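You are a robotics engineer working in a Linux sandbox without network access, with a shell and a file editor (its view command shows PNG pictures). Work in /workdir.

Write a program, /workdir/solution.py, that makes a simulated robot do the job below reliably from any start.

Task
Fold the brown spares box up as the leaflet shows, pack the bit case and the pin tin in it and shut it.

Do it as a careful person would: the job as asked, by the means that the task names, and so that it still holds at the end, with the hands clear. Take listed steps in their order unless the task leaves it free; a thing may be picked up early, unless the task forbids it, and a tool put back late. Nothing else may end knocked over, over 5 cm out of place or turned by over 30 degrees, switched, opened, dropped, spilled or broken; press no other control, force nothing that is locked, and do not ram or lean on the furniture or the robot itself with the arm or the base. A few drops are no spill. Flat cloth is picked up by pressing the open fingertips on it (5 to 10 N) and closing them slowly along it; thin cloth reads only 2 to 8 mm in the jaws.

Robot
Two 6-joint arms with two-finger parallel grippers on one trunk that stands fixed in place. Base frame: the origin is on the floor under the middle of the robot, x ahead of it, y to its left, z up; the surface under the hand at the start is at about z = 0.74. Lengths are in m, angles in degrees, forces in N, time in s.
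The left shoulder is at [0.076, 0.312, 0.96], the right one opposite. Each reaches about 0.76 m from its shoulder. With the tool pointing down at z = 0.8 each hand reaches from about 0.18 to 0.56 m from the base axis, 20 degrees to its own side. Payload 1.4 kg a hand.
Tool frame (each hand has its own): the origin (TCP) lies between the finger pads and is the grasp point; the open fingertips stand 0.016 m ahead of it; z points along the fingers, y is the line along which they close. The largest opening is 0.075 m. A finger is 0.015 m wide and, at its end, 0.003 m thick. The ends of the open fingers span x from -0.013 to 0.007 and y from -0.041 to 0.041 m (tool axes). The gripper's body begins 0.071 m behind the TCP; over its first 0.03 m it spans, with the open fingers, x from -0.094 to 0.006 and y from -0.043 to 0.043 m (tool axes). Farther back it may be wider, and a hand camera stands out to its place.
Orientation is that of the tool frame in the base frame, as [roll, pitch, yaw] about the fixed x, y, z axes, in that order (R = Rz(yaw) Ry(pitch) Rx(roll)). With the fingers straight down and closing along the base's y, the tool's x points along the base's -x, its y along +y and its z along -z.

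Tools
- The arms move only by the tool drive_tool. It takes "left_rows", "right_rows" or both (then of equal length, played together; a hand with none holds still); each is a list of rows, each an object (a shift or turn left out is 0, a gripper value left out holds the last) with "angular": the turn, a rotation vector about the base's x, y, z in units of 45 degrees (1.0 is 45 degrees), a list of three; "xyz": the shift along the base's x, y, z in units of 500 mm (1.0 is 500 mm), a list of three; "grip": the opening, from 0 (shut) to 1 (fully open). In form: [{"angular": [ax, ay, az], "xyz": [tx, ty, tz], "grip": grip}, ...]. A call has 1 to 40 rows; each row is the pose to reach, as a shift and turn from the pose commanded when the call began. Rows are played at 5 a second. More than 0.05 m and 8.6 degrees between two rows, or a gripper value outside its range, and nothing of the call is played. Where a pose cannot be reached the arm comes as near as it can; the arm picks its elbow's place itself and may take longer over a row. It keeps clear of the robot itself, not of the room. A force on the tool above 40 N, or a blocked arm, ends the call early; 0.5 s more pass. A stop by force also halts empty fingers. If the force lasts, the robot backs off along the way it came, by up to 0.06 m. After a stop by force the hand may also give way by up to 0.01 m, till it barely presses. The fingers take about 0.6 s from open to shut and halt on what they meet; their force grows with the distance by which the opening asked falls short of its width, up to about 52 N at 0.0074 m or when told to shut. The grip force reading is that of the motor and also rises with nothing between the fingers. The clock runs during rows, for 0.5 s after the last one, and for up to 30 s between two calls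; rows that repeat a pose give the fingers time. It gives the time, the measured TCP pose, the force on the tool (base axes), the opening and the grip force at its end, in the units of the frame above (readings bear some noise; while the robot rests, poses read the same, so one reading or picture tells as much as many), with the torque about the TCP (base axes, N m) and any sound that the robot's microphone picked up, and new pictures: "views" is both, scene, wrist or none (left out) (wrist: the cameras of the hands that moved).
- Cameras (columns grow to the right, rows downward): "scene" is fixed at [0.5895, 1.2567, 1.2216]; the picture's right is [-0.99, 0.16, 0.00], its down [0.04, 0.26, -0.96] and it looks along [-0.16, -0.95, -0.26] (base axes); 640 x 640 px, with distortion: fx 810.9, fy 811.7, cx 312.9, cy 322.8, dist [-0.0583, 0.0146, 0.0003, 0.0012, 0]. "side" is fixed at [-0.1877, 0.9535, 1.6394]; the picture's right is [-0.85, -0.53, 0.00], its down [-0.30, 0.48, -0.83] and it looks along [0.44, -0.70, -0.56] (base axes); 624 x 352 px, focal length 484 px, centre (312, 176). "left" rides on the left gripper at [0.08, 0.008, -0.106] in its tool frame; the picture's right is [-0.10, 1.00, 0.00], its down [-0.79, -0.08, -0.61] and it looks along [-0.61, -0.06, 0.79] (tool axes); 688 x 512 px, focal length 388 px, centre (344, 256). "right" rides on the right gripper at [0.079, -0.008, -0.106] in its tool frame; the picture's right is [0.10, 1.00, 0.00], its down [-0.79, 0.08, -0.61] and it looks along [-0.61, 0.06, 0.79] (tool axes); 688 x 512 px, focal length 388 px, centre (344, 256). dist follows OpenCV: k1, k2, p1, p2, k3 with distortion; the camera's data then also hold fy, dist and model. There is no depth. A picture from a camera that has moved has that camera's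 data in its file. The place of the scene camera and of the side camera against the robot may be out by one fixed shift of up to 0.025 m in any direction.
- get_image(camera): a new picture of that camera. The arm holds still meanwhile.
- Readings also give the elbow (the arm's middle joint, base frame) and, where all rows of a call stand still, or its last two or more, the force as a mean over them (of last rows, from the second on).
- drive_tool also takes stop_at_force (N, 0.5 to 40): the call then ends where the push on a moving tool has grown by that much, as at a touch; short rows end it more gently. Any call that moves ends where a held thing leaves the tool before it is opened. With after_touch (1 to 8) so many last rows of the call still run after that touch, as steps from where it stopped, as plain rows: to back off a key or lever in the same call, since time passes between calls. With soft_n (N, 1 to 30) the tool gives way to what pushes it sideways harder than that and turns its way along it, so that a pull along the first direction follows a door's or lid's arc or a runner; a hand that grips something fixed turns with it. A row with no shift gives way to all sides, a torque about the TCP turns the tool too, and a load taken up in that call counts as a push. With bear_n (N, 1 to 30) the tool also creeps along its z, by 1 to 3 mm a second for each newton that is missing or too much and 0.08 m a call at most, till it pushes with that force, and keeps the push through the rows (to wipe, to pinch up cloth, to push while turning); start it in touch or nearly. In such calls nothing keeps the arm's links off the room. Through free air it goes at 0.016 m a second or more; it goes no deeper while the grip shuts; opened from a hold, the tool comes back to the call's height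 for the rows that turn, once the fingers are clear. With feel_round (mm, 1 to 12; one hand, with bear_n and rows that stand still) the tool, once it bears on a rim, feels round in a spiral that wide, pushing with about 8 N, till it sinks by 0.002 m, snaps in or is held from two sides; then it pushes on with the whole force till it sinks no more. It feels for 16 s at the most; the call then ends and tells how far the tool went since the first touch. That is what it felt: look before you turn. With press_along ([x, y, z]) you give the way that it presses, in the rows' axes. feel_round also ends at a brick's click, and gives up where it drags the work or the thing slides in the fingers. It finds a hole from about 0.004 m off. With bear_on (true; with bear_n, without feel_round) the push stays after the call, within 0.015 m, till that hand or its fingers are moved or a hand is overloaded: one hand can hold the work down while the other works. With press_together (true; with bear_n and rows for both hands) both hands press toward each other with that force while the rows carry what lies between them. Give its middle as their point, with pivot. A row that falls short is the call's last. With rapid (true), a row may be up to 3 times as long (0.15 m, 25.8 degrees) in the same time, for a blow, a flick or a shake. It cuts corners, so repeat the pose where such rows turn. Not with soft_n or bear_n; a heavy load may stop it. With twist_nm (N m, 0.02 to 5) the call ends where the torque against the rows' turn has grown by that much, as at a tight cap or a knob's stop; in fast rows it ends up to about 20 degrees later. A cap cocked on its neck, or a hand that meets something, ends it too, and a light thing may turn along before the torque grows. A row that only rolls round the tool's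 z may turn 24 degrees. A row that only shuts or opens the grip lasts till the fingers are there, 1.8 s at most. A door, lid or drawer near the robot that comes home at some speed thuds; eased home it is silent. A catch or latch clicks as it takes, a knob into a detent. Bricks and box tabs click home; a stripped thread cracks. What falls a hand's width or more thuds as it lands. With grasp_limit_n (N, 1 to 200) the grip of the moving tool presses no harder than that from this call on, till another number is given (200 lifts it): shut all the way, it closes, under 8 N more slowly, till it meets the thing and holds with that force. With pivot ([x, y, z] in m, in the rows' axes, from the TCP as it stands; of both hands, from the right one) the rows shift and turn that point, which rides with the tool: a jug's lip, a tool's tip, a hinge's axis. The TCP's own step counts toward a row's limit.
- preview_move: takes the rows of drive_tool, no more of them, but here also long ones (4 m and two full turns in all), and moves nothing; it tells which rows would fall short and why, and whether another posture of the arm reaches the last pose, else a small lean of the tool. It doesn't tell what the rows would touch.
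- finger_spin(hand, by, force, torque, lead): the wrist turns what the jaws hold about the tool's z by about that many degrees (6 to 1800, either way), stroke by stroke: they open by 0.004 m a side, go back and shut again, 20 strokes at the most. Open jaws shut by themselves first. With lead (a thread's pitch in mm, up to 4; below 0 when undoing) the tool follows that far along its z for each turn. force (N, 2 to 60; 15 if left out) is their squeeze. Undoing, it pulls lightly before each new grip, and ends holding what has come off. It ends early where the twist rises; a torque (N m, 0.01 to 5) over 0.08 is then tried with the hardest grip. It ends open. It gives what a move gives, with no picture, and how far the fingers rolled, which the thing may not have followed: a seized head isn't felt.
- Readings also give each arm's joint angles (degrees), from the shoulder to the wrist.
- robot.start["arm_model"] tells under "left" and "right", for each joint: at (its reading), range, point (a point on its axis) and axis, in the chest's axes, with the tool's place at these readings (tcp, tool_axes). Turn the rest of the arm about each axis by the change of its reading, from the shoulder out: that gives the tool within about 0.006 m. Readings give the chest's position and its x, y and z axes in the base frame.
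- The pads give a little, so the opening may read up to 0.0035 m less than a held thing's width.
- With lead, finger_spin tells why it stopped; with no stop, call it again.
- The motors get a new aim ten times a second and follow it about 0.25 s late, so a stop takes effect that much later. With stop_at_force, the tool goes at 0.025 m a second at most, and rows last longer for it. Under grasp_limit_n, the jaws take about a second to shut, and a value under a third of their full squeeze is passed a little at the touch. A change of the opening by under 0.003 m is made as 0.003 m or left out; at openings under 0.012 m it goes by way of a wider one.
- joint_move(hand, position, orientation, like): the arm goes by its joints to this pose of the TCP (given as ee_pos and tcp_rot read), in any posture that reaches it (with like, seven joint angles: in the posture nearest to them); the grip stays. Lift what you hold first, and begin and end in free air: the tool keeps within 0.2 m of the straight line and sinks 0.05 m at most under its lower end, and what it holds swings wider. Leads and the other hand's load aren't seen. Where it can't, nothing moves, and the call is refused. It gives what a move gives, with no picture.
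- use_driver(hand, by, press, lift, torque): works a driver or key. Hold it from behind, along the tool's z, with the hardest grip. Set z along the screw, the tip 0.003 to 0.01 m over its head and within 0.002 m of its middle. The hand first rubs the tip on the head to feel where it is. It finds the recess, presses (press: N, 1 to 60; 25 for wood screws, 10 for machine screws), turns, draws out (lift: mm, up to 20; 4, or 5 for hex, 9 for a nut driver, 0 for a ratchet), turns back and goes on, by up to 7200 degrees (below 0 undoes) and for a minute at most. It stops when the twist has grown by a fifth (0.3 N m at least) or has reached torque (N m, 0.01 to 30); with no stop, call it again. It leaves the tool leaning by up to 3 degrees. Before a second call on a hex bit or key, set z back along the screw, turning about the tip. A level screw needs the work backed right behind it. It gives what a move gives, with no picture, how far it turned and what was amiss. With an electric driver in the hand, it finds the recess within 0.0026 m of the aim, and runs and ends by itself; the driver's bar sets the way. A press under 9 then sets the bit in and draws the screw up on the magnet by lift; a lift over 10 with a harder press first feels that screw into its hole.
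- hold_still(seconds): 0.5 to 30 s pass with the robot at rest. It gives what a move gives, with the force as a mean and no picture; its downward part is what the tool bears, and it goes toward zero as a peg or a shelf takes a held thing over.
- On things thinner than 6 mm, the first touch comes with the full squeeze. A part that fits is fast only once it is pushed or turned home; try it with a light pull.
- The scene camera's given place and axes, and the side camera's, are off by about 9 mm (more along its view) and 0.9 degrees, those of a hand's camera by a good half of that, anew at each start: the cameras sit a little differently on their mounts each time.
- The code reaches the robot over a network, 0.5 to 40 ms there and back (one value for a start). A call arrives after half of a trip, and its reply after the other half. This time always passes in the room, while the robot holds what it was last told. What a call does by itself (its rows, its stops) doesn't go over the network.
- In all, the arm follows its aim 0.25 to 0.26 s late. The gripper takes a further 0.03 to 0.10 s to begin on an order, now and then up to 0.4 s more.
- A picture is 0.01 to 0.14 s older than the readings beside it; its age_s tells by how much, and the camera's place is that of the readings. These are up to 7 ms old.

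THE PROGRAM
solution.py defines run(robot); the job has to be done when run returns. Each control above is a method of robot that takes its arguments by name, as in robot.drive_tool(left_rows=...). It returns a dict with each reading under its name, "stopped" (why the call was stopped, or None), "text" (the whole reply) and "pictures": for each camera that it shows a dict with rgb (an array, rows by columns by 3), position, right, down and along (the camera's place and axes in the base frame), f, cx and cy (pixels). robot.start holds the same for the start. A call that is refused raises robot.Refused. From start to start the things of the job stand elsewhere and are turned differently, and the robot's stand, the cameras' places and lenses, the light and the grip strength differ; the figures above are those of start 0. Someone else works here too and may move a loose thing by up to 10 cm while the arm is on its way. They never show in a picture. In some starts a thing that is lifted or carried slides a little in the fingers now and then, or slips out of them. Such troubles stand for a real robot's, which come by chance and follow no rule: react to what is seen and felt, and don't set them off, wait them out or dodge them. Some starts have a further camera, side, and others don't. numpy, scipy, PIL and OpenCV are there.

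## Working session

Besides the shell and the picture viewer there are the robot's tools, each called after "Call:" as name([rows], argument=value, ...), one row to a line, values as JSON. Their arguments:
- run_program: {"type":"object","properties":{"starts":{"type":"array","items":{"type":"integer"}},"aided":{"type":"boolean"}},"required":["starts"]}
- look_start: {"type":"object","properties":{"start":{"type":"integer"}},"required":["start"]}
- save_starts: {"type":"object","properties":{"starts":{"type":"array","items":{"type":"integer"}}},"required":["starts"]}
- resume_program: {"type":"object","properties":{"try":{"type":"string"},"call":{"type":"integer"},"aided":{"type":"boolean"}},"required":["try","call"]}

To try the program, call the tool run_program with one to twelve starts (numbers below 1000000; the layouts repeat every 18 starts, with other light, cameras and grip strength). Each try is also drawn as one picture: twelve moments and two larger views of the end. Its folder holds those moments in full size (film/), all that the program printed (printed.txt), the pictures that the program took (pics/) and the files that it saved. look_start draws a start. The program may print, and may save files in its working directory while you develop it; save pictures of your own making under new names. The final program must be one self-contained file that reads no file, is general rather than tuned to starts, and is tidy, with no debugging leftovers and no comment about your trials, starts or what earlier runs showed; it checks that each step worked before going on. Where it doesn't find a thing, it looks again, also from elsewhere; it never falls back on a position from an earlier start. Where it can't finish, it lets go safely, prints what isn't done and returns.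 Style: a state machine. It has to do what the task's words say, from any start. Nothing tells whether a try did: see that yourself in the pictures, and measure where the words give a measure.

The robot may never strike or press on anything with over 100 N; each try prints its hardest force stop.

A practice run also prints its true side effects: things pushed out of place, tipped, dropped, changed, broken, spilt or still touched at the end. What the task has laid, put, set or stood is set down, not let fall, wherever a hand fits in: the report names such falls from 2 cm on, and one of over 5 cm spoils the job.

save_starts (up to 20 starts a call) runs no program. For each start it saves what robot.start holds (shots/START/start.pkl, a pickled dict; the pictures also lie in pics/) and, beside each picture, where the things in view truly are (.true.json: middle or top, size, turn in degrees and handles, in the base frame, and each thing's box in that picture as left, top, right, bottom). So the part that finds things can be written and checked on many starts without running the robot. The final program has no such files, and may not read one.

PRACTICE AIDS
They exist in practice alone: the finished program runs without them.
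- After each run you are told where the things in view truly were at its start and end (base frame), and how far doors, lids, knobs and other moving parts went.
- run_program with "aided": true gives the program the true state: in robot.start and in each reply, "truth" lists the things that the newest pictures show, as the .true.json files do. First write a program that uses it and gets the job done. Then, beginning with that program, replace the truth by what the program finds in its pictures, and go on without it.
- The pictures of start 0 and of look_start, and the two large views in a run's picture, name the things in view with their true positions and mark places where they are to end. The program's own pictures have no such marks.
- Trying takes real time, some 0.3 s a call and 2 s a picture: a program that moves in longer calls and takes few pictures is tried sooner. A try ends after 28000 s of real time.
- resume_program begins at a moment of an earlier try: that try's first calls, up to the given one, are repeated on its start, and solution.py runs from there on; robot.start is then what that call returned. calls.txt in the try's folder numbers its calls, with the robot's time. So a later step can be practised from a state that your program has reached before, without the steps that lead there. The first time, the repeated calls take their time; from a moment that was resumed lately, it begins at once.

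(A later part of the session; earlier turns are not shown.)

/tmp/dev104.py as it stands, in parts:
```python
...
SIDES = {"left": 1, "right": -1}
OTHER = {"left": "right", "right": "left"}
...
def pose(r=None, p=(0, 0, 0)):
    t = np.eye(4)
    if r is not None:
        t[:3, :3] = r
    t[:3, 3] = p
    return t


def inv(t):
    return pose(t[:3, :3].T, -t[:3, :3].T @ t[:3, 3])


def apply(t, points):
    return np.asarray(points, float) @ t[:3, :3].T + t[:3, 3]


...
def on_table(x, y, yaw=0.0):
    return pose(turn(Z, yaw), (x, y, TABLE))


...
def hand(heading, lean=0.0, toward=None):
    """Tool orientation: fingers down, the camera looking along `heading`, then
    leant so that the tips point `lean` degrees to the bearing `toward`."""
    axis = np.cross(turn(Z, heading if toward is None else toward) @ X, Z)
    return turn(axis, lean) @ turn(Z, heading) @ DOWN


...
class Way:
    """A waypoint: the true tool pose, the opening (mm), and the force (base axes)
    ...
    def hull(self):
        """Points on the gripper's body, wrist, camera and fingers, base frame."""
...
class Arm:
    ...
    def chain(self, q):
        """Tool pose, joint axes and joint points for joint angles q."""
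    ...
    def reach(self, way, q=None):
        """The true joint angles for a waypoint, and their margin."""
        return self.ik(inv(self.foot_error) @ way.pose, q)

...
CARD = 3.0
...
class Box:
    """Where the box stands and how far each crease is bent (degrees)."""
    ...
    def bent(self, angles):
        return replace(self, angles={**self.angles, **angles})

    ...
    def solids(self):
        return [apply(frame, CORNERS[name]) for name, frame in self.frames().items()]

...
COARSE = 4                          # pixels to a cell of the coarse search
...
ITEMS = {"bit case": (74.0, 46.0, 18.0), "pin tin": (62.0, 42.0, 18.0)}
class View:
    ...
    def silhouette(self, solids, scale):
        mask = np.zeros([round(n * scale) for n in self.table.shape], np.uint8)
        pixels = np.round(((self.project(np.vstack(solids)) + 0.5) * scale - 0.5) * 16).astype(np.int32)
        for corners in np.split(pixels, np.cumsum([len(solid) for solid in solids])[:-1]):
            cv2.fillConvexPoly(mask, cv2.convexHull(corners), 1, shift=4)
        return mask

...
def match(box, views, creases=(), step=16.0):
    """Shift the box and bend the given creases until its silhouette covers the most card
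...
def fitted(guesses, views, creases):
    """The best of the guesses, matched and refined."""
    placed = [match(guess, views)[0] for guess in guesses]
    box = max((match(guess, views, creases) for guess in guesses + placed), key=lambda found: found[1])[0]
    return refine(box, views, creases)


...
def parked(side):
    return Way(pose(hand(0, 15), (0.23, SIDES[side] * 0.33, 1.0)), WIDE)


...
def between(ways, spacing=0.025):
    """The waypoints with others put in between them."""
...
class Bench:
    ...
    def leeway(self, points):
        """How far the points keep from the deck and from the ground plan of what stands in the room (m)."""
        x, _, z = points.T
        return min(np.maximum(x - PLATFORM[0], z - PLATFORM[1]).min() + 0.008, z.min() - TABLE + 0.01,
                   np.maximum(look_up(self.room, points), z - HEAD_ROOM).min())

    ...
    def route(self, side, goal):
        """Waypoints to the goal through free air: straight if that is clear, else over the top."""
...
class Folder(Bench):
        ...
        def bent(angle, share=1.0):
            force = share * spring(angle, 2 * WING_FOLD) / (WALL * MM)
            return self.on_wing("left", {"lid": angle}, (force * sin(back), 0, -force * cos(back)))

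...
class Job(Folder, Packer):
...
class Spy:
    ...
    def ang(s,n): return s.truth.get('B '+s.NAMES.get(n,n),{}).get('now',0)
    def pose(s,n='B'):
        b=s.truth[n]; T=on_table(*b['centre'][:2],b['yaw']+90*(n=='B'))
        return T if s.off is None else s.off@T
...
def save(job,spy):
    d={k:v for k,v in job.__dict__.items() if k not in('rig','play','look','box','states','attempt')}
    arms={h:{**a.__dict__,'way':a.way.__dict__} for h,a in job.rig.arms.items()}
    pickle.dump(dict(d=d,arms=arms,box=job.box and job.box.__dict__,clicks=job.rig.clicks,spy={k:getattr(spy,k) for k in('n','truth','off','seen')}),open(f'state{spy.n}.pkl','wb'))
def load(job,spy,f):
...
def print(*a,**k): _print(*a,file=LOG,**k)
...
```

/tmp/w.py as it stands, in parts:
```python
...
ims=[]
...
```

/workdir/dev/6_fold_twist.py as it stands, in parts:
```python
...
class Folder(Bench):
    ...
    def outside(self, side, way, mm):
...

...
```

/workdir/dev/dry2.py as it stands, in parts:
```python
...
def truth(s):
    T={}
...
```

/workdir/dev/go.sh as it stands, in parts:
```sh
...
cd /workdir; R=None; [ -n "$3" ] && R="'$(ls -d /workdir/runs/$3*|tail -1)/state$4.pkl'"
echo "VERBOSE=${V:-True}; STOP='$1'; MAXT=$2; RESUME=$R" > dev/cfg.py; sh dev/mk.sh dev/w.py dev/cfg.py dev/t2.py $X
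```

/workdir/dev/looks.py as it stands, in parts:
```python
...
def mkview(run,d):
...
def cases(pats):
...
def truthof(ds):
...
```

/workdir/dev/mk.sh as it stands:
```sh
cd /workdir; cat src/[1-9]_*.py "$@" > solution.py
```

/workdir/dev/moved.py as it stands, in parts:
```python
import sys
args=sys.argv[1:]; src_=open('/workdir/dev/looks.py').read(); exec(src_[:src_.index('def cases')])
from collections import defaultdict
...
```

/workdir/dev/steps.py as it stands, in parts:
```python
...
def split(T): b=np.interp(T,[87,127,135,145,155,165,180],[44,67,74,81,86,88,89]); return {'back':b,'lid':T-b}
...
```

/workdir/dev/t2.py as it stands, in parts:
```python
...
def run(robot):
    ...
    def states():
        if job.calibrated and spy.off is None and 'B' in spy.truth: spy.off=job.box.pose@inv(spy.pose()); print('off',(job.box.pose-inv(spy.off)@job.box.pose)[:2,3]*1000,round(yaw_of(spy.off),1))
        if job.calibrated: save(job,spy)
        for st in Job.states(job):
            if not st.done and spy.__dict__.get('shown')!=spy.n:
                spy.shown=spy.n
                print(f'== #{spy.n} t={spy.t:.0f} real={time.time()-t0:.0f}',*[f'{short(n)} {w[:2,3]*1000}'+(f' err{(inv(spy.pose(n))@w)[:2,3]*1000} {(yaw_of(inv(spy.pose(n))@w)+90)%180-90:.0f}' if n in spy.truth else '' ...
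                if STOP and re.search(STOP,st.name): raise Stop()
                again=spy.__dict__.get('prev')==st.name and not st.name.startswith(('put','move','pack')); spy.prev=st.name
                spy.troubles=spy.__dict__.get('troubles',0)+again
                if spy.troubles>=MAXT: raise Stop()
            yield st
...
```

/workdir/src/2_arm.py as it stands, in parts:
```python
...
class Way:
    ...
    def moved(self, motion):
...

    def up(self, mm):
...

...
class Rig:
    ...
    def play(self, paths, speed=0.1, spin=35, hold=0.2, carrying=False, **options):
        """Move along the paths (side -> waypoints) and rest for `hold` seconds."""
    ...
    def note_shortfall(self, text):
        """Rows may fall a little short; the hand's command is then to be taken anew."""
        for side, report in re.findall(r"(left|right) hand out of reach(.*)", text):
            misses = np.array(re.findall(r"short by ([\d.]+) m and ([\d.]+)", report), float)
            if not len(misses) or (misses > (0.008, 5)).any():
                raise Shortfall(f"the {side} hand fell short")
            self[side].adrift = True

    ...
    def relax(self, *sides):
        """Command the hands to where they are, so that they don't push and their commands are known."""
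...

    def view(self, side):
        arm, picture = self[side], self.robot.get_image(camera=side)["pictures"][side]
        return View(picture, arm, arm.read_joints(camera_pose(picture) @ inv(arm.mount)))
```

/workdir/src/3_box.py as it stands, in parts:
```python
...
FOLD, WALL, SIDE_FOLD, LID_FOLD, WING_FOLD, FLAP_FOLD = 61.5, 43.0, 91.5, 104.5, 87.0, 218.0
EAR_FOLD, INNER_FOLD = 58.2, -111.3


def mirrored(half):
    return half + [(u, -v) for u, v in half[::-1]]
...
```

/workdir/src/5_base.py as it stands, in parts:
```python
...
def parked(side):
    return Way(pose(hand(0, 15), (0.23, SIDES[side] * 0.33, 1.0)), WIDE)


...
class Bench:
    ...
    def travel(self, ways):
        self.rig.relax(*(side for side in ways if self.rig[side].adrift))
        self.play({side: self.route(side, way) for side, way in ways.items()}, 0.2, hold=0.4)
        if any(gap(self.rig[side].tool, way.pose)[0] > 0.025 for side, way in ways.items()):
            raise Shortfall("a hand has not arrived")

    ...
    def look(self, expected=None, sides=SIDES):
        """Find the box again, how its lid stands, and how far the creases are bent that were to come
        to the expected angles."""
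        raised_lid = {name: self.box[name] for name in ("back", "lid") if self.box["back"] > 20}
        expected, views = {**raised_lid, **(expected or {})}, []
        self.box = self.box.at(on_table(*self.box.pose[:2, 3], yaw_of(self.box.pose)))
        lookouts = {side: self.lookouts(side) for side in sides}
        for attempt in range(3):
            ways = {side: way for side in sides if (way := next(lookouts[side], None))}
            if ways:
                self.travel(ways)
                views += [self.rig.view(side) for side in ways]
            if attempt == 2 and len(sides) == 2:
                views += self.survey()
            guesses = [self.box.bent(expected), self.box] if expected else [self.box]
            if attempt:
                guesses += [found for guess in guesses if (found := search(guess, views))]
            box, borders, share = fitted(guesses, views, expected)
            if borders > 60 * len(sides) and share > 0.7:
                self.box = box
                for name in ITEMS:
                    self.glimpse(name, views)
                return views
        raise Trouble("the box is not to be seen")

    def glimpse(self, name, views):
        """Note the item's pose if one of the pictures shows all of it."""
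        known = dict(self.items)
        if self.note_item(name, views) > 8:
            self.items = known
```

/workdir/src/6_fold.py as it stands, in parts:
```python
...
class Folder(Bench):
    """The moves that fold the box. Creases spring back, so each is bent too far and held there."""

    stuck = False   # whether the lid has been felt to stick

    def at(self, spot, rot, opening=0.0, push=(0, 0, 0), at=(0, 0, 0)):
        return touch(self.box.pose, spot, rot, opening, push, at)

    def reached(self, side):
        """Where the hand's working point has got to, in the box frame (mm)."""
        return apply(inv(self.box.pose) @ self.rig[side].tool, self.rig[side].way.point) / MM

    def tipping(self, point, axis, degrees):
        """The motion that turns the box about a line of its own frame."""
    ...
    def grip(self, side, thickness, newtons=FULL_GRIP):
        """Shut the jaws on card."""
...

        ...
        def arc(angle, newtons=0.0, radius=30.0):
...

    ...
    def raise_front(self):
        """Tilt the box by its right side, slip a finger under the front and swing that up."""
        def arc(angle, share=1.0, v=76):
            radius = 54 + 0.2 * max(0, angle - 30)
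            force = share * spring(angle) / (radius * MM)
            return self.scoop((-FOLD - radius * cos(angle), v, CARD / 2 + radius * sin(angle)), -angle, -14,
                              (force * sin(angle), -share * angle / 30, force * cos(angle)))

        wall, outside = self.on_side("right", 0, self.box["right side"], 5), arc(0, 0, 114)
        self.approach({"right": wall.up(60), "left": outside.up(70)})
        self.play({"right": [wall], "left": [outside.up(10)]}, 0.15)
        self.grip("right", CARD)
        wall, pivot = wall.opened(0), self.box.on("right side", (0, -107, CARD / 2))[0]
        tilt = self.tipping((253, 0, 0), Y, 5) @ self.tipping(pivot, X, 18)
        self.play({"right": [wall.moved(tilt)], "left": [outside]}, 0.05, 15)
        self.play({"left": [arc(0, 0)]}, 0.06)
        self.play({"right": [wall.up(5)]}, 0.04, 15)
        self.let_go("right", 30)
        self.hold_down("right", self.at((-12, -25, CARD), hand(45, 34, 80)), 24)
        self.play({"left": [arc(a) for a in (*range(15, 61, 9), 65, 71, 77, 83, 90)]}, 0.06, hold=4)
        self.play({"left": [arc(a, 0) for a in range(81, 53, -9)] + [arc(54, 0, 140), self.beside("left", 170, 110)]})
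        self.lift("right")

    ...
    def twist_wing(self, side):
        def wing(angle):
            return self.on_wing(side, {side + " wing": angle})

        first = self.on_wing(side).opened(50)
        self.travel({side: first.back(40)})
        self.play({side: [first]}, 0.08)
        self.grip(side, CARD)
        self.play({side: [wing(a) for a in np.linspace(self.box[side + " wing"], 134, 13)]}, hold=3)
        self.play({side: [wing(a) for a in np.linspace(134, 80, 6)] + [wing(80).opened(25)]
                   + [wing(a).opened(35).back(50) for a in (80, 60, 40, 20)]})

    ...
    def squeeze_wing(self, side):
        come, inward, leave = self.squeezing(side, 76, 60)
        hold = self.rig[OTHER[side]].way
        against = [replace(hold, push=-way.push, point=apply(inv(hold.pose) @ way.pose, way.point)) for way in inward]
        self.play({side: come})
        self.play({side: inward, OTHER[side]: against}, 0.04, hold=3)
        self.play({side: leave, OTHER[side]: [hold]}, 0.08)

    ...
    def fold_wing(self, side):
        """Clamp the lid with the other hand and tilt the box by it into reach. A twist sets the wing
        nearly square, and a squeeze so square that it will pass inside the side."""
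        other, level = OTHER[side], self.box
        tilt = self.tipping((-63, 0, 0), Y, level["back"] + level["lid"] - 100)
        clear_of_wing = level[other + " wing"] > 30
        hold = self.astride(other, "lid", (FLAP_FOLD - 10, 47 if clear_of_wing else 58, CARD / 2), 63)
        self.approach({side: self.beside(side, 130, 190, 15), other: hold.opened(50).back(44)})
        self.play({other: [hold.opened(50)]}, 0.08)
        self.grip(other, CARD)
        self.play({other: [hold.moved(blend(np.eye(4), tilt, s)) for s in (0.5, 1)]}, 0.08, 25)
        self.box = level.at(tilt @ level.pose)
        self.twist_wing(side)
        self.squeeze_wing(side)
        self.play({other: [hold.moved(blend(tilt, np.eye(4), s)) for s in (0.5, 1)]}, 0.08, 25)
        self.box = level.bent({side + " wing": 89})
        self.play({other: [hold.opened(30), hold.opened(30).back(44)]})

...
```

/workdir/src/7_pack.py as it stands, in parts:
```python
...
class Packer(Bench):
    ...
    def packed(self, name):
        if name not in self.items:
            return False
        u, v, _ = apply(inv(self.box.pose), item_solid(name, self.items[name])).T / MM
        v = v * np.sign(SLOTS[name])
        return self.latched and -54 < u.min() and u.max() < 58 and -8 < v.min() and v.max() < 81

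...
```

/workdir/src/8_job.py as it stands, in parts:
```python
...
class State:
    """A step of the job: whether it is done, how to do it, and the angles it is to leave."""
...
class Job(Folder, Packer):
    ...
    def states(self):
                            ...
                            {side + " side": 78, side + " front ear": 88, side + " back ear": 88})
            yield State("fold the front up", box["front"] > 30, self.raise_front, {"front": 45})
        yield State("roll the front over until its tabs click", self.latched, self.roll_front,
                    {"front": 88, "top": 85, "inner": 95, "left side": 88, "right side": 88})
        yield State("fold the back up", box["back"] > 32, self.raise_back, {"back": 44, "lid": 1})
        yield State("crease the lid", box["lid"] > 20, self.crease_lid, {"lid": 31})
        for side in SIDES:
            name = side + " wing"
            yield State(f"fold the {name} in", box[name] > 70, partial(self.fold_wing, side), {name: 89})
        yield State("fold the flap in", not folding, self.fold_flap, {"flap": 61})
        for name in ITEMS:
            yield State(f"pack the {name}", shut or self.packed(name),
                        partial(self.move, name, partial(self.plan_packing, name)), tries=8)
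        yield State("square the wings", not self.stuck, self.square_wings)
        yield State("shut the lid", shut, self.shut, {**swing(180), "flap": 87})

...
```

View /tmp/v.png

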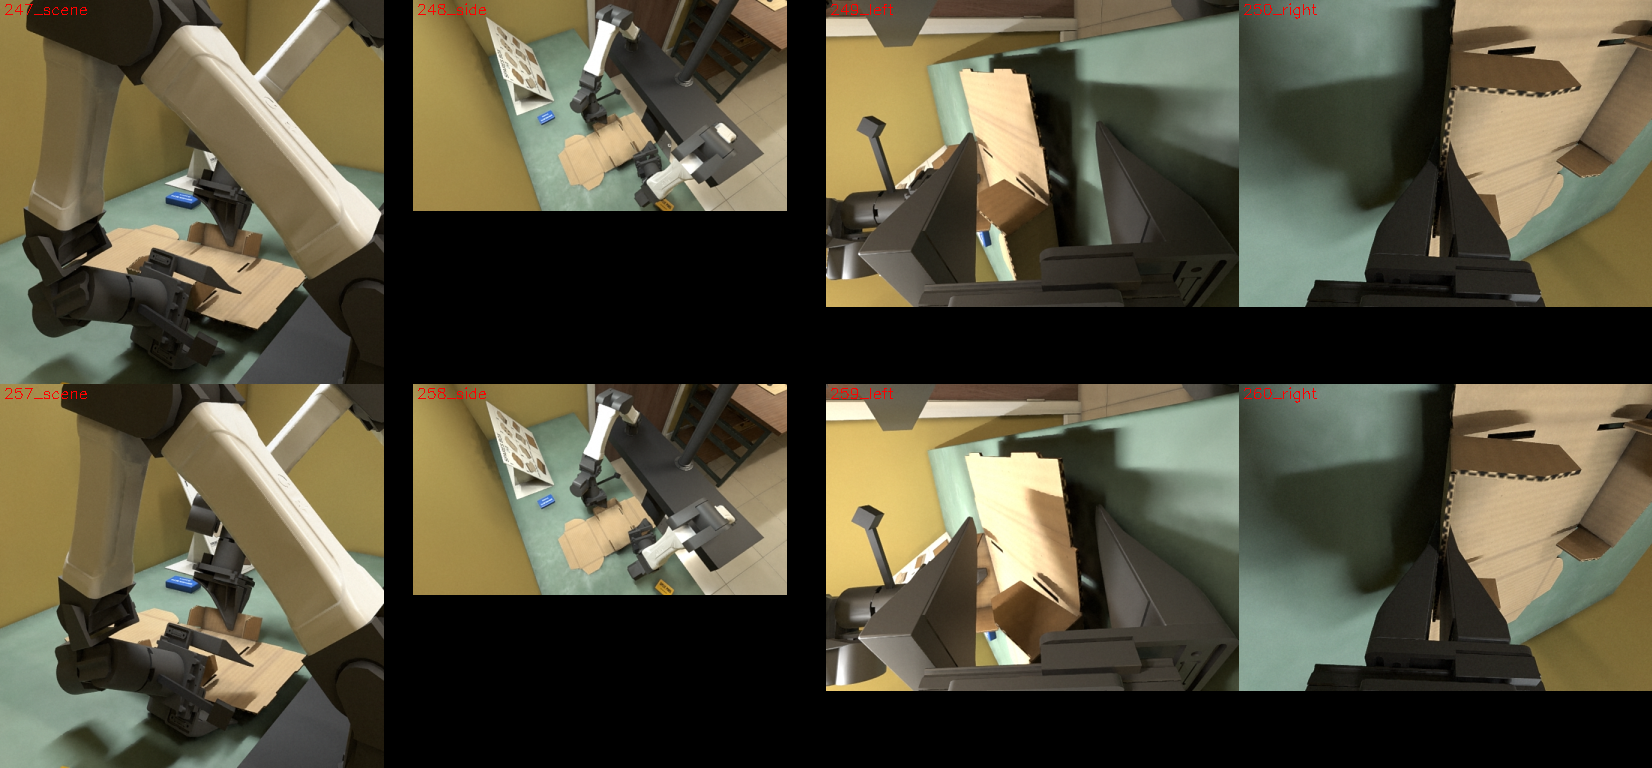

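```bash
cd /workdir; python3 - <<'E'
def sub(p,old,new):
    s=open(p).read(); assert s.count(old)==1,(p,old,s.count(old)); open(p,'w').write(s.replace(old,new))
f='src/6_fold.py'
sub(f,'''        self.play({"right": [wall.moved(tilt)], "left": [outside]}, 0.05, 15)
        self.play({"left": [arc(0, 0)]}, 0.06)
''','''        self.play({"right": [wall.moved(tilt)], "left": [outside.up(6)]}, 0.05, 15)
        self.play({"left": [arc(0, 0).up(6)]}, 0.06)
''')
sub(f,'(*range(15, 61, 9), 65, 71','(*range(24, 61, 9), 65, 71')
sub(f,'''    stuck = False   # whether the lid has been felt to stick
''','''    stuck = False           # whether the lid has been felt to stick
    twisted = frozenset()   # the sides whose wings have been twisted in, but not yet squeezed
''')
sub(f,'''        self.grip(side, CARD)
        self.play({side: [wing(a) for a in np.linspace(self.box''','''        self.grip(side, CARD)
        self.twisted |= {side}
        self.play({side: [wing(a) for a in np.linspace(self.box''')
sub(f,'''        self.play({side: come})
        self.play({side: inward, OTHER[side]: against}, 0.04, hold=3)
''','''        self.rig.reset(side)
        self.play({side: come})
        self.play({side: inward, OTHER[side]: against}, 0.04, hold=3)
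        self.twisted -= {side}
''')
sub(f,'''        self.twist_wing(side)
        self.squeeze''','''        if side not in self.twisted:
            self.twist_wing(side)
        self.squeeze''')
sub('src/8_job.py','''            yield State(f"fold the {name} in", box[name] > 70, partial(self.fold_wing, side), {name: 89})
''','''            yield State(f"fold the {name} in", box[name] > 70 and side not in self.twisted,
                        partial(self.fold_wing, side), {name: 89})
''')
sub('src/2_arm.py','(misses > (0.008, 5))','(misses > (0.012, 10))')
sub('src/2_arm.py','''    def view(self, side):''','''    def reset(self, *sides):
        """Relax those of the hands whose commands are not known."""
        self.relax(*(side for side in sides if self[side].adrift))

    def view(self, side):''')
sub('src/5_base.py','self.rig.relax(*(side for side in ways if self.rig[side].adrift))','self.rig.reset(*ways)')
E
cat dev/looks.py; cat /tmp/mv.py
```

```text
# offline evaluation of look(): python3 dev/looks.py runglob...
import sys,glob,pickle,re,os,time
src=''.join(open(f).read() for f in sorted(glob.glob('/workdir/src/[1-9]_*.py'))); exec(src)
NAMES={'front':'front wall','top':'wall top','inner':'inner wall','back':'back wall','flap':'lid flap','left wing':'left lid wing','right wing':'right lid wing'}
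class FA:
    def __init__(s,e,casts=None): s.e=e; s.casts=[] if casts is None else casts
    def eye(s,q): return s.e
CASTS={}
def mkview(run,d):
    key=run,d['side']
    if key not in CASTS:
        CASTS[key]=[]
        for f in sorted(glob.glob(run+'/view*.pkl'))[:12]:
            e=pickle.load(open(f,'rb'))
            if e['side']==d['side']: View(e['pic'],FA(e['eye'],CASTS[key]),e['q'])
    return View(d['pic'],FA(d['eye'],CASTS[key]),d['q'])
def short(n): return ''.join(w[0] for w in n.split()) if ' ' in n else n
def cases(pats):
  for run in sorted(sum((glob.glob(f'/workdir/runs/{p}*') for p in pats),[])):
    if not os.path.exists(run+'/log.txt'): continue
    last=None
    for l in open(run+'/log.txt'):
        if l[0] not in ' =' and not l.startswith(('cal','off')): last=l.strip()
        m=re.match(r'  #(\d+) t=\d+ saw',l)
        if not m: continue
        n=int(m.group(1)); ds=[]
        while os.path.exists(f'{run}/view{n:03d}.pkl') and len(ds)<2: ds.insert(0,pickle.load(open(f'{run}/view{n:03d}.pkl','rb'))); n-=1
        if len(ds)<2 or ds[-1]['off'] is None: continue
        box=Box(*ds[0]['box']); lid={k:box[k] for k in('back','lid')}
        side='left' if 'left' in last else 'right'
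        exp={} 
        if last.startswith('lift'): exp={side+' side':18}
        elif 'side up' in last: exp={side+' side':77}
        elif 'ears' in last: exp={side+' side':78,side+' front ear':88,side+' back ear':88}
        elif 'front up' in last: exp={'front':45}
        elif 'roll' in last: exp={"front": 88, "top": 85, "inner": 95, "left side": 88, "right side": 88}
        elif 'back up' in last: exp={'back':44,'lid':1}
        elif 'crease' in last: exp={**lid,'lid':31}
        elif 'wing' in last: exp={**lid,side+' wing':89}
        elif 'flap' in last: exp={**lid,'flap':61}
        elif 'shut' in last: exp={**swing(180),'flap':87}
        yield run,m.group(1),last,box,exp,ds
def truthof(ds):
    T=ds[-1]['truth']; b=T['B']; return ds[-1]['off']@on_table(*b['centre'][:2],b['yaw']+90),lambda n:T.get('B '+NAMES.get(n,n),{}).get('now',0)
if __name__=='__main__':
  for run,n,last,box,exp,ds in cases(sys.argv[1:]):
    views=[mkview(run,d) for d in ds]; run=run[14:17]; P,ang=truthof(ds); t0=time.time()
    b,borders,share=fitted([box.bent(exp),box] if exp else [box],views,exp)
    d=inv(b.pose)@P; bad=max([abs(b[k]-ang(k)) for k in exp if k not in('top','inner')]+[0])
    print(run,n,last[:22].ljust(22),'[%.0f %.0f %.0f]'%(*(d[:2,3]*1000),yaw_of(d)),borders,round(share,2),' '.join(f'{short(k)}={b[k]:.0f}/{ang(k):.0f}' for k in exp),'%.1fs'%(time.time()-t0),'<<<<'*int(bad>7))
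import pickle,glob,sys,numpy as np
for r in sorted(glob.glob('/workdir/runs/%s*'%sys.argv[1])):
    last={}; out=[]
    for f in sorted(glob.glob(r+'/view*.pkl')):
        t=pickle.load(open(f,'rb'))['truth']
        for n in('bit case','pin tin','B'):
            if n in t:
                c=np.array(t[n]['centre'][:2])
                if n in last and np.linalg.norm(c-last[n])>(0.004 if n!='B' else 0.03): out.append('%s#%s:%.0f'%(n[:1],f[-7:-4],1e3*np.linalg.norm(c-last[n])))
                last[n]=c
    print(r[-2:],*out)
```

```bash
cd /workdir; nproc; cat > /tmp/fr.py <<'E'
import sys
sys.argv=[sys.argv[0]]+sys.argv[1:]
s=open('/workdir/dev/looks.py').read().split("if __name__")[0]; exec(s)
for run,n,last,box,exp,ds in cases(sys.argv[1:]):
    if box['top']<60: continue
    views=[mkview(run,d) for d in ds]; P,ang=truthof(ds)
    lid={k:box[k] for k in('back','lid') if box['back']>20}
    exp={**lid,**exp}
    b,borders,share=fitted([box.bent(exp),box],views,exp)
    sc=lambda t:sum(v.votes[v.silhouette(t.solids(),1/COARSE)>0].sum() for v in views)
    s0=match(b,views,step=2)[1]; s1=match(b.bent({'front':52,'top':46,'inner':62}),views,step=4)[1]
    print(run[-3:],n,last[:14].replace(' ','_'),round(ang('front')),round(s0),round(s1),round(s1-s0))
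E
ls -d runs/105* runs/103* | sed 's/runs\///' | xargs -P 8 -n 1 python3 /tmp/fr.py > /tmp/fr.txt; wc -l /tmp/fr.txt; sort -k7 -n /tmp/fr.txt | tail -12;  sort -k7 -n /tmp/fr.txt | head -3; awk '$4<80' /tmp/fr.txt
```

```text
2
226 /tmp/fr.txt
105 284 fold_the_back_ 89 9477 8848 -629
105 420 shut_the_lid 90 3842 3216 -626
105 320 fold_the_left_ 90 7768 7147 -621
t72 247 fold_the_back_ 89 9564 8950 -614
100 320 put_the_box_in 90 6495 5906 -589
100 309 put_the_box_in 90 6053 5666 -387
100 484 square_the_win 52 5760 5373 -387
100 298 put_the_box_in 90 5122 4817 -305
100 282 fold_the_right 90 3907 3868 -39
100 473 put_the_box_in 52 4814 5341 527
100 506 put_the_box_in 51 4768 5367 599
100 495 put_the_box_in 51 5043 5683 640
t98 238 put_the_box_in 89 8338 7445 -892
110 225 put_the_box_in 89 8728 7847 -881
t84 291 fold_the_right 89 7952 7072 -880
100 473 put_the_box_in 52 4814 5341 527
100 484 square_the_win 52 5760 5373 -387
100 495 put_the_box_in 51 5043 5683 640
100 506 put_the_box_in 51 4768 5367 599
```

```bash
cd /workdir; python3 - <<'E'
import pickle,glob,numpy as np
for r in sorted(glob.glob('/workdir/runs/10[135]_*')):
    last=None; out=[]
    for f in sorted(glob.glob(r+'/view*.pkl')):
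        t=pickle.load(open(f,'rb'))['truth']
        if 'box leaflet' in t:
            c=np.array(t['box leaflet']['centre'][:2])
            if last is not None and np.linalg.norm(c-last)>0.0005: out.append('#%s:%.0f'%(f[-7:-4],1e3*np.linalg.norm(c-last)))
            last=c
    if out: print(r[-12:],*out)
E
grep -E '^[a-z]|^==' runs/105_start102/log.txt | cut -c1-40 | paste - - | cut -c1-90 | head -30
```

```text
/101_start79 #332:31
/103_start84 #213:7
105_start102 #232:4
== #0 t=0 real=0	find the blank
cal rms 0.89 mean 0.68 16 [-0.3 -8.   9.	off [-1.9 -4.5] -0.8
== #53 t=70 real=94 bc [ 463.2 -151. ] e	put the box in place
== #65 t=90 real=131 bc [ 463.2 -151. ] 	move the pin tin out of the way
== #78 t=120 real=165 bc [ 463.2 -151. ]	lift the left side
== #88 t=141 real=192 bc [ 463.2 -151. ]	fold the left side up
== #98 t=166 real=228 bc [ 463.2 -151. ]	lift the right side
== #108 t=187 real=255 bc [ 463.2 -151. 	fold the right side up
== #118 t=213 real=289 bc [ 463.2 -151. 	fold the left ears in
== #137 t=266 real=361 bc [ 463.2 -151. 	fold the right ears in
== #156 t=320 real=430 bc [ 463.2 -151. 	fold the front up
== #171 t=343 real=468 bc [ 463.2 -151. 	put the box in place
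== #182 t=366 real=511 bc [ 463.2 -151. 	fold the front up
== #200 t=407 real=587 bc [ 463.2 -151. 	roll the front over until its tabs click
== #229 t=461 real=695 bc [ 463.2 -151. 	put the box in place
== #240 t=483 real=724 bc [ 463.2 -151. 	fold the back up
== #256 t=520 real=780 bc [ 463.2 -151. 	crease the lid
== #274 t=552 real=830 bc [ 463.2 -151. 	fold the left wing in
== #292 t=602 real=933 bc [ 463.2 -151. 	fold the right wing in
== #310 t=651 real=1042 bc [ 463.2 -151.	fold the flap in
== #327 t=686 real=1112 bc [ 463.2 -151.	pack the bit case
== #340 t=710 real=1139 bc [ 345.9 -110.	pack the bit case
== #357 t=735 real=1168 bc [345.1  63.6]	pack the pin tin
== #374 t=763 real=1203 bc [346.4  63.5]	shut the lid
```

```bash
cd /workdir; python3 - <<'E'
import pickle,glob,numpy as np
for r in ('105_start102','103_start84','101_start79'):
    last=None; out=[]
    for f in sorted(glob.glob('/workdir/runs/'+r+'/view*.pkl')):
        t=pickle.load(open(f,'rb'))['truth'].get('box leaflet')
        if t and t!=last: out.append('%s:%s'%(f[-7:-4],(np.array(t['centre'][:2])*1000).round().astype(int)))
        last=t
    print(r,*out[-14:]); print(t)
E
grep -E '^[a-z]|^==' runs/103_start84/log.txt | cut -c1-30 | paste - - | cut -c1-90 | sed -n '9,14p'; grep -E '^[a-z]|^==' runs/101_start79/log.txt | cut -c1-30 | paste - - | cut -c1-90 | tail -8
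```

```text
105_start102 002:[ 426 -421] 232:[ 428 -425]
{'name': 'box leaflet', 'centre': [0.428, -0.425, 0.873], 'size': [0.42, 0.193, 0.265], 'yaw': -84.0, 'tilt': 0, 'foot_top_z': [0.74, 1.005]}
103_start84 002:[ 426 -421] 213:[ 429 -427]
{'name': 'box leaflet', 'centre': [0.429, -0.427, 0.873], 'size': [0.42, 0.193, 0.265], 'yaw': -84.0, 'tilt': 0, 'foot_top_z': [0.74, 1.005]}
101_start79 002:[ 498 -345] 332:[ 514 -372]
{'name': 'box leaflet', 'centre': [0.514, -0.372, 0.873], 'size': [0.42, 0.193, 0.265], 'yaw': -92.0, 'tilt': 0, 'foot_top_z': [0.74, 1.005]}
== #117 t=204 real=276 bc [ 46	fold the right side up
== #127 t=230 real=308 bc [ 46	fold the left ears in
== #146 t=283 real=383 bc [ 46	fold the right ears in
== #165 t=337 real=462 bc [ 46	fold the front up
== #183 t=378 real=518 bc [ 46	roll the front over until its 
== #210 t=428 real=605 bc [ 46	put the box in place
== #228 t=469 real=596 bc [ 23	crease the lid
== #246 t=502 real=656 bc [ 23	fold the left wing in
== #264 t=551 real=756 bc [ 23	fold the right wing in
== #282 t=599 real=847 bc [ 23	fold the flap in
== #299 t=635 real=908 bc [ 23	pack the bit case
== #313 t=660 real=937 bc [311	pack the bit case
== #329 t=685 real=967 bc [347	pack the pin tin
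== #345 t=712 real=996 bc [348	shut the lid
```

```bash
cd /workdir; cat > /tmp/pk.py <<'E'
import sys,glob,pickle
src=''.join(open(f).read() for f in sorted(glob.glob('/workdir/src/[1-9]_*.py'))); exec(src)
np.set_printoptions(linewidth=200,suppress=True,precision=1)
class R: start=pickle.load(open('/workdir/shots/1/start.pkl','rb'))
def loadjob(f):
    job=Job(R); S=pickle.load(open(f,'rb')); job.__dict__.update(S['d']); job.rig.clicks=S.get('clicks',0); job.box=Box(**S['box'])
    for h,a in S['arms'].items(): job.rig[h].__dict__.update(a); job.rig[h].way=Way(**a['way'])
    return job,S
def easel(t,off):
    T=off@on_table(*t['centre'][:2],t['yaw']+90); L,D,H=t['size']
    return apply(T,[(x,s*D/2*(1-z),z*H) for x in np.linspace(-L/2,L/2,85) for z in np.linspace(0,1,55) for s in(1,-1)])
if __name__=='__main__':
  for f in sys.argv[1:]:
    job,S=loadjob('/workdir/runs/'+f); E=cKDTree(easel(S['spy']['truth']['box leaflet'],S['spy']['off']))
    A=job.rig['right']; r=job.route('right',parked('right')); print(f,[w.pose[:3,3]*1000 for w in r], 'off',S['spy']['off'][:2,3]*1000)
    q=A.aim
    for w in between(r):
        q,m=A.reach(w,q); t,ax,pts=A.chain(q); h=w.hull(); d=E.query(h)[0]; i=d.argmin()
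        fa=np.linspace(pts[2],pts[3],20); 
        print(w.pose[:3,3]*1000,'m%.0f'%m,'d %.0f'%(d[i]*1000),apply(inv(w.pose),h[i])*1000,'fore %.0f'%(E.query(fa)[0].min()*1000),'lee %.0f'%(job.leeway(h)*1000),np.degrees(q))
E
python3 /tmp/pk.py 101_start79/state329.pkl 105_start102/state229.pkl; sed -n '329,333p' runs/101_start79/calls.txt
```

```text
101_start79/state329.pkl [array([331.7,  -4.6, 923.9]), array([ 230., -330., 1000.])] off [-5.2  2.6]
[331.7  -4.6 923.9] m34 d 220 [ 95. -15. -91.] fore 279 lee 78 [ 49.   25.8  83.9  59.4  83.4 -28.5]
[324.4 -27.8 929.3] m36 d 202 [ 95. -15. -91.] fore 281 lee 88 [ 47.4  20.5  90.2  57.8  84.2 -24.6]
[317.2 -51.1 934.8] m37 d 184 [ 95. -15. -91.] fore 282 lee 61 [ 45.6  15.4  95.8  56.8  85.  -20.8]
[309.9 -74.3 940.2] m37 d 167 [ 95. -15. -91.] fore 280 lee 46 [ 43.7  10.4 100.8  56.5  85.8 -17.3]
[302.6 -97.6 945.6] m37 d 153 [ 95. -15. -91.] fore 277 lee 41 [ 41.4   5.5 105.1  56.6  86.5 -14.1]
[ 295.4 -120.8  951.1] m36 d 142 [ 95. -15. -91.] fore 273 lee 31 [ 38.8   0.8 108.9  57.2  87.2 -11.2]
[ 288.1 -144.   956.5] m35 d 134 [ 95. -15. -91.] fore 269 lee 33 [ 35.8  -3.7 112.1  58.3  87.8  -8.7]
[ 280.8 -167.3  961.9] m34 d 123 [  5.  -64.1 -46.1] fore 264 lee 41 [ 32.4  -8.1 114.8  59.8  88.3  -6.6]
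[ 273.6 -190.5  967.4] m32 d 100 [  5.  -64.1 -46.1] fore 259 lee 49 [ 28.4 -12.3 117.   61.6  88.7  -5. ]
[ 266.3 -213.8  972.8] m30 d 79 [  5.  -64.1 -46.1] fore 255 lee 55 [ 23.8 -16.2 118.7  63.7  88.9  -4.1]
[ 259.1 -237.   978.3] m28 d 58 [  5.  -64.1 -46.1] fore 251 lee 60 [ 18.4 -19.7 119.8  65.8  88.9  -3.9]
[ 251.8 -260.3  983.7] m25 d 42 [  5.  -59.4 -33.7] fore 248 lee 66 [ 12.3 -22.6 120.5  68.1  88.7  -4.5]
[ 244.5 -283.5  989.1] m23 d 25 [-14.5 -54.7 -21.3] fore 247 lee 72 [  5.2 -25.  120.6  70.2  88.3  -5.9]
[ 237.3 -306.8  994.6] m21 d 11 [-25.4 -49.9  -8.9] fore 249 lee 80 [ -2.6 -26.6 120.2  72.1  87.7  -8. ]
[ 230. -330. 1000.] m20 d 26 [-25.4 -37.5  -8.9] fore 253 lee 88 [-11.  -27.4 119.4  73.8  86.9 -10.8]
105_start102/state229.pkl [array([383.2, -28.6, 923.9]), array([ 383.2,  -28.6, 1040. ]), array([ 230., -330., 1040.]), array([ 230., -330., 1000.])] off [-2.6 -0.5]
[383.2 -28.6 923.9] m28 d 267 [ 95. -15. -91.] fore 313 lee 81 [ 41.   31.7  75.9  62.3  82.5 -36.4]
[383.2 -28.6 947.1] m28 d 274 [ 95. -15. -91.] fore 311 lee 83 [ 40.6  28.8  75.3  62.5  83.1 -29.1]
[383.2 -28.6 970.3] m28 d 284 [ 95. -15. -91.] fore 309 lee 84 [ 40.4  26.2  74.2  63.   84.3 -21.8]
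[383.2 -28.6 993.6] m27 d 296 [ 95. -15. -91.] fore 309 lee 89 [ 40.3  23.9  72.6  63.9  85.8 -14.4]
[ 383.2  -28.6 1016.8] m26 d 310 [ 95. -15. -91.] fore 308 lee 99 [40.3 22.1 70.4 65.1 87.8 -7. ]
[ 383.2  -28.6 1040. ] m24 d 326 [ 95. -15. -91.] fore 308 lee 110 [40.4 20.7 67.4 66.9 90.1  0.4]
[ 372.3  -50.1 1040. ] m26 d 312 [ 95. -15. -91.] fore 305 lee 100 [39.3 15.2 74.7 65.1 91.2  2.6]
[ 361.3  -71.7 1040. ] m27 d 299 [ 95. -15. -91.] fore 303 lee 87 [38.  10.1 81.  64.  92.1  4.6]
[ 350.4  -93.2 1040. ] m27 d 280 [  5.  -64.1 -46.1] fore 302 lee 71 [36.5  5.3 86.6 63.4 93.   6.5]
[ 339.4 -114.7 1040. ] m28 d 261 [  5.  -64.1 -46.1] fore 303 lee 58 [34.8  0.6 91.4 63.2 93.8  8.2]
[ 328.5 -136.2 1040. ] m27 d 242 [  5.  -64.1 -46.1] fore 304 lee 46 [32.8 -3.8 95.7 63.5 94.4  9.7]
[ 317.5 -157.8 1040. ] m27 d 224 [  5.  -64.1 -46.1] fore 305 lee 30 [30.6 -8.1 99.5 64.1 95.  10.9]
[ 306.6 -179.3 1040. ] m26 d 206 [  5.  -64.1 -46.1] fore 306 lee 15 [ 27.9 -12.2 102.9  65.   95.4  11.7]
[ 295.7 -200.8 1040. ] m25 d 188 [  5.  -64.1 -46.1] fore 306 lee 13 [ 24.8 -16.2 105.8  66.1  95.6  12.1]
[ 284.7 -222.4 1040. ] m23 d 170 [  5.  -59.4 -33.7] fore 306 lee 14 [ 21.1 -20.  108.3  67.3  95.5  12. ]
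[ 273.8 -243.9 1040. ] m22 d 153 [  5.  -54.7 -21.3] fore 306 lee 19 [ 16.6 -23.6 110.4  68.7  95.2  11.2]
[ 262.8 -265.4 1040. ] m21 d 135 [  5.  -49.9  -8.9] fore 305 lee 31 [ 11.4 -26.8 112.2  70.1  94.5   9.7]
[ 251.9 -286.9 1040. ] m19 d 116 [  5.  -40.5  16. ] fore 304 lee 35 [  5.2 -29.7 113.6  71.4  93.4   7.3]
[ 240.9 -308.5 1040. ] m18 d 97 [ -8.  -40.5  16. ] fore 303 lee 43 [ -2.2 -32.1 114.6  72.6  91.8   3.9]
[ 230. -330. 1040.] m17 d 78 [ -8.  -40.5  16. ] fore 301 lee 49 [-10.5 -33.8 115.3  73.6  89.8  -0.5]
[ 230. -330. 1020.] m18 d 71 [ -8.  -40.5  16. ] fore 284 lee 47 [-10.8 -30.6 117.7  73.   88.2  -5.5]
[ 230. -330. 1000.] m19 d 64 [-34.1 -54.7 -21.3] fore 267 lee 43 [-10.5 -26.9 120.   72.2  87.3 -10.1]
329 685.1 s get_image
330 689.0 s drive_tool
331 693.0 s drive_tool
332 693.0 s get_image
333 694.6 s drive_tool
```

```bash
cd /workdir; python3 - <<'E'
def sub(p,old,new):
    s=open(p).read(); assert s.count(old)==1,(p,old,s.count(old)); open(p,'w').write(s.replace(old,new))
f='src/5_base.py'
sub(f,'(0.23, SIDES[side] * 0.33, 1.0)','(0.23, SIDES[side] * 0.32, 1.05)')
sub(f,'''                self.box = box
                for name in ITEMS:
''','''                self.box = box
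                self.check_front(views)
                for name in ITEMS:
''')
sub(f,'''    def glimpse(self''','''    def check_front(self, views):
        """Forget the tabs' clicks if the front is seen to have sprung open again."""
        if self.latched:
            upright, sprung = (match(self.box.bent(angles), views, step=4)[1] for angles in (ROLLED, SPRUNG))
            if sprung > upright + 200:
                self.box, self.rig.clicks = self.box.bent(SPRUNG), 0

    def glimpse(self''')
sub('src/3_box.py','''EAR_FOLD, INNER_FOLD = 58.2, -111.3
''','''EAR_FOLD, INNER_FOLD = 58.2, -111.3
ROLLED = {"front": 88, "top": 85, "inner": 95}   # the front's creases while its tabs hold, ...
SPRUNG = {"front": 52, "top": 46, "inner": 62}   # ... and once they have let go
''')
sub('src/8_job.py','''{"front": 88, "top": 85, "inner": 95, "left side": 88, "right side": 88}''','''{**ROLLED, "left side": 88, "right side": 88}''')
sub('src/7_pack.py','return self.latched and -54','return self.box["top"] > 30 and -54')
sub('dev/t2.py','''        if job.calibrated: save(job,spy)
''','''        if job.calibrated and SCENE and spy.__dict__.get('shot')!=spy.n:
            a=spy.truth.get('box leaflet'); spy.get_image(camera='scene'); spy.shot=spy.n; b=spy.truth.get('box leaflet')
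            if a and b and a['centre']!=b['centre']: print('  trouble: LEAFLET',a['centre'],b['centre'])
        if job.calibrated: save(job,spy)
''')
E
sed -i 's/RESUME=\$R"/RESUME=$R; SCENE=${SCENE:-False}"/' dev/go.sh; cat dev/go.sh; head -30 dev/dry2.py; python3 - <<'E'
import json,glob
for s in range(18):
    for f in glob.glob(f'/workdir/shots/{s}/pics/*true.json'):
        d=json.load(open(f)); d=d if isinstance(d,list) else d.get('things',d)
        t=[t for t in d if t['name']=='box leaflet']
        if t: print(s,t[0]['centre'][:2],t[0]['yaw'],f.split('_')[-1][:5],end='; '); break
E
```

```text
# usage: go.sh STOP MAXT [run state-call]
cd /workdir; R=None; [ -n "$3" ] && R="'$(ls -d /workdir/runs/$3*|tail -1)/state$4.pkl'"
echo "VERBOSE=${V:-True}; STOP='$1'; MAXT=$2; RESUME=$R; SCENE=${SCENE:-False}" > dev/cfg.py; sh dev/mk.sh dev/w.py dev/cfg.py dev/t2.py $X
# kinematic dry run of the whole machine on a saved start
import sys,glob,json,pickle,time
exec(''.join(open(f).read() for f in sorted(glob.glob('/workdir/src/[1-9]_*.py'))))
np.set_printoptions(linewidth=200,suppress=True,precision=1)
def truth(s):
    T={}
    for f in glob.glob(f'/workdir/shots/{s}/pics/*.true.json'):
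        for t in json.load(open(f))['things']: T[t['name']]=t
    return T
import os
if 'TP' in os.environ: TRAY_PLACE=on_table(*eval(os.environ['TP']))
class R: pass
def dry(s,verbose=True,shift=None):
    r=R(); r.start=pickle.load(open(f'/workdir/shots/{s}/start.pkl','rb')); J=Job(r); T=truth(s)
    b=T['brown spares box']; J.box=Box(on_table(*b['centre'][:2],b['yaw']+90)); J.calibrated=True
    for n in ITEMS: J.items[n]=on_table(*T[n]['centre'][:2],T[n]['yaw']) if n in T else on_table(.45,.4)
    e=T.get('box leaflet',dict(centre=(.6,-.55),yaw=-90)); E=on_table(*e['centre'][:2],e['yaw']+90)
    x,y=MAP_FROM[:,None,None]+np.indices(MAP_SHAPE)*CELL
    J.room=distance_to(footprint([apply(E,np.array(list(product((-.1,.3),(-.21,.21),(0,)))))])|(x>max(.65,max(w[0,3] for w in J.items.values())+.06)))
    easel=cKDTree(apply(E,np.array([(-.1+.58*z+d,y,z) for z in np.arange(0,.27,.01) for y in np.arange(-.21,.211,.01) for d in (0,.03,.06)])))
    for h in SIDES: J.rig[h].way=parked(h); J.rig[h].aim=J.rig[h].ik(parked(h).pose)[0]
    st={}; zone=[]; clock=[0]
    def low(k,v):
        if v<st.get(k,(9e9,))[0]: st[k]=(v,st['n'])
    def play(paths,speed=.1,spin=35,hold=.2,**k):
        st['n']=st.get('n',0)+1; rows=J.rig.rows(paths,speed,spin); n=len(next(iter(rows.values()))); clock[0]+=n/5+hold+.5
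        for i in range(n):
            for h in paths:
                A=J.rig[h]; w=rows[h][i]; q,m=A.reach(w,A.aim); A.way=w; A.aim=q if m>-60 else A.aim; low(h[0]+'m',m)
            if i%2 and i<n-1: continue
0 [0.584, -0.551] -92.0 side.; 1 [0.533, -0.546] -94.0 side.; 4 [0.626, -0.512] -91.0 side.; 5 [0.539, -0.505] -90.0 side.; 11 [0.626, -0.468] -93.0 side.; 12 [0.427, -0.424] -83.0 side.; 14 [0.461, -0.44] -85.0 side.; 15 [0.431, -0.417] -104.0 side.; 17 [0.624, -0.506] -92.0 side.; 
```

```bash
cd /workdir; timeout 550 python3 dev/dry2.py q 0 12 2>&1 | tail -12 | cut -c1-250; SCENE=True V=False sh dev/go.sh '' 8
```

```text
0  move the pin tin out of  carry left [350. 390.] 17 lm=6#2 rm=6#1 vias 0 t14 cpu0.2
0  pack the bit case tow right [ 345.9 -110.4] lm=6#1 wall=-55#2 vias 0 t528 cpu0.6
0  pack the bit case tow right [ 370. -130.] lm=6#1 vias 0 t540 cpu0.5
0  pack the bit case tow right [ 330. -110.] deck=21#3 lm=6#1 vias 0 t552 cpu0.6
0  pack the bit case tow right [ 370. -110.] deck=27#3 lm=6#1 vias 0 t564 cpu0.5
STUCK pack the bit case
12  move the pin tin out of  carry left [350. 390.] 17 rm=6#1 vias 2 t41 cpu0.3
12 !! pack the bit case carry right [ 350. -110.] -147 deck=17#3 easel=10#3 lm=6#1 vias 0 t535 cpu0.3
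12  pack the bit case carry right [344.3  70.3] -173 lm=6#1 vias 0 t550 cpu0.3
12  pack the pin tin carry left [335.5 141.7] 7 deck=21#3 rm=6#1 vias 2 t569 cpu0.4
```

```bash
cd /workdir; sed -n 30,70p dev/dry2.py; cat > /tmp/pm.py <<'E'
exec(open('/tmp/pk.py').read().split("if __name__")[0])
job=Job(R)
for x,y,z,l in ((.23,.33,1.0,15),(.23,.32,1.05,15),(.23,.32,1.05,25),(.23,.32,1.04,25),(.24,.32,1.05,30),(.23,.28,1.05,25),(.27,.3,1.04,8)):
    q,m=job.rig['right'].reach(Way(pose(hand(0,l),(x,-y,z)))); print(x,y,z,l,round(m),np.degrees(q))
print(np.degrees(job.rig['right'].limits).T)
E
python3 /tmp/pm.py
```

```text
            if i%2 and i<n-1: continue
            P={h:J.rig[h].way.hull() for h in SIDES}
            low('gap',cKDTree(P['left']).query(P['right'])[0].min()*1e3)
            for h in paths:
                A=J.rig[h]; jp=A.chain(A.aim)[2]; low('fore',easel.query(np.linspace(jp[2],jp[4],20))[0].min()*1e3-35)
                p=P[h]; low('easel',easel.query(p)[0].min()*1e3); lo=p[p[:,2]<PLATFORM[1]]
                if len(lo): low('deck',(lo[:,0].min()-PLATFORM[0])*1e3)
                low('z',(p[:124,2].min()-TABLE)*1e3); low('wall',(0.65-p[:,0].max())*1e3)
                if st.get('fold'): zone.append(apply(inv(J.box.pose),p[p[:,2]<TABLE+.026]))
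                if st.get('travel'): low('air',st['travel'].query(p)[0].min()*1e3)
        J.rig.clicks+=k.get('grasp_limit_n')==24
    J.play=J.rig.play=play
    def travel(ways):
        rt={h:J.route(h,w) for h,w in ways.items()}; st['vias']=st.get('vias',0)+sum(len(x)-2 for x in rt.values())
        play({h:x[:1] for h,x in rt.items()},.2,hold=-.5); st['n']-=1; st['travel']=J.obstacles(); play({h:x[1:] for h,x in rt.items()},.2); st['travel']=None
    J.travel=J.approach=travel
    def look(exp=None,sides=SIDES):
        J.box=J.box.bent(exp or {}); travel({h:next(J.lookouts(h)) for h in sides})
    J.reached=lambda h:np.array([-63. if J.rig[h].way.opening==0 or h=='right' else 0,0,0]); J.look=look; J.sight=lambda *a:0
    J.grip=lambda h,*a:play({h:[J.rig[h].way.opened(0)]},hold=.6)
    def carry(name,h,ways,into_box=False):
        play({h:ways[:2]+[w.opened(45) for w in ways[2:]]+[ways[-1].up(70)]}); J.items[name]=ways[-1].pose@inv(ways[1].pose)@J.items[name]; J.items[name][2,3]=TABLE; st['did']='carry %s %s %.0f'%(h,J.items[name][:2,3]*1000,yaw_of(J.items[name]))
    def tow(name,h,ways):
        play({h:ways}); J.items[name]=ways[2].pose@inv(ways[1].pose)@J.items[name]; st['did']='tow %s %s'%(h,J.items[name][:2,3]*1000)
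    J.carry,J.tow=carry,tow
    for h in SIDES: J.rig[h].opening=69
    tries=Counter()
    while state:=next((x for x in J.states() if not x.done),None):
        tries[state.name]+=1; st.clear(); t0=time.time(); st['fold']=not state.name.startswith(('move','pack','put','shut'))
        if tries[state.name]>4: print('STUCK',state.name); break
        try: state.action(); look(state.angles)
        except Trouble as t: print(s,state.name,'TROUBLE',t); break
        if shift is not None and state.name.startswith('put'): J.box=J.box.at(J.box.pose@shift)
        bad=min(st.get('lm',(99,))[0],st.get('rm',(99,))[0])<1 or st['gap'][0]<15 or st['easel'][0]<15 or st.get('deck',(9,))[0]<0 or st.get('air',(9,))[0]<6
        if verbose or bad or 'did' in st: print(s,'!!'*int(bad),state.name[:24],st.get('did',''),' '.join('%s=%.0f#%d'%(k,*v) for k,v in sorted(st.items()) if isinstance(v,tuple) and v[0]<{'lm':12,'rm':12}.get(k,30)),'vias',st['vias'],'t%.0f cpu%.1f'%(clock[0],time.time()-t0))
    return np.vstack(zone+[np.zeros((1,3))])*1e3
if __name__=='__main__':
    for s in sys.argv[2:]:
        z=dry(int(s),sys.argv[1]=='v')
        if sys.argv[1]=='v': print(cv2.approxPolyDP(cv2.convexHull(z[:,:2].astype('f4')),6,True)[:,0].round().tolist())
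0.23 0.33 1.0 15 16 [-10.1 -25.8 119.   72.   87.4  -9.7]
0.23 0.32 1.05 15 6 [ -6.7 -23.1 105.8  82.5  88.3  -6.5]
0.23 0.32 1.05 25 12 [ -8.2 -32.1 111.8  75.6  86.6  -7.4]
0.23 0.32 1.04 25 14 [ -8.2 -33.  114.6  73.6  86.6  -7.4]
0.24 0.32 1.05 30 17 [ -8.4 -34.7 114.3  70.7  85.8  -7.3]
0.23 0.28 1.05 25 12 [  8.1 -32.1 111.8  75.6  93.4   7.4]
0.27 0.3 1.04 8 5 [-0.  -9.6 98.7 82.9 90.  -0. ]
[[-148.  -88.    2.  -88.    2. -118.]
 [ 173.  118.  175.   88.  178.  118.]]
```

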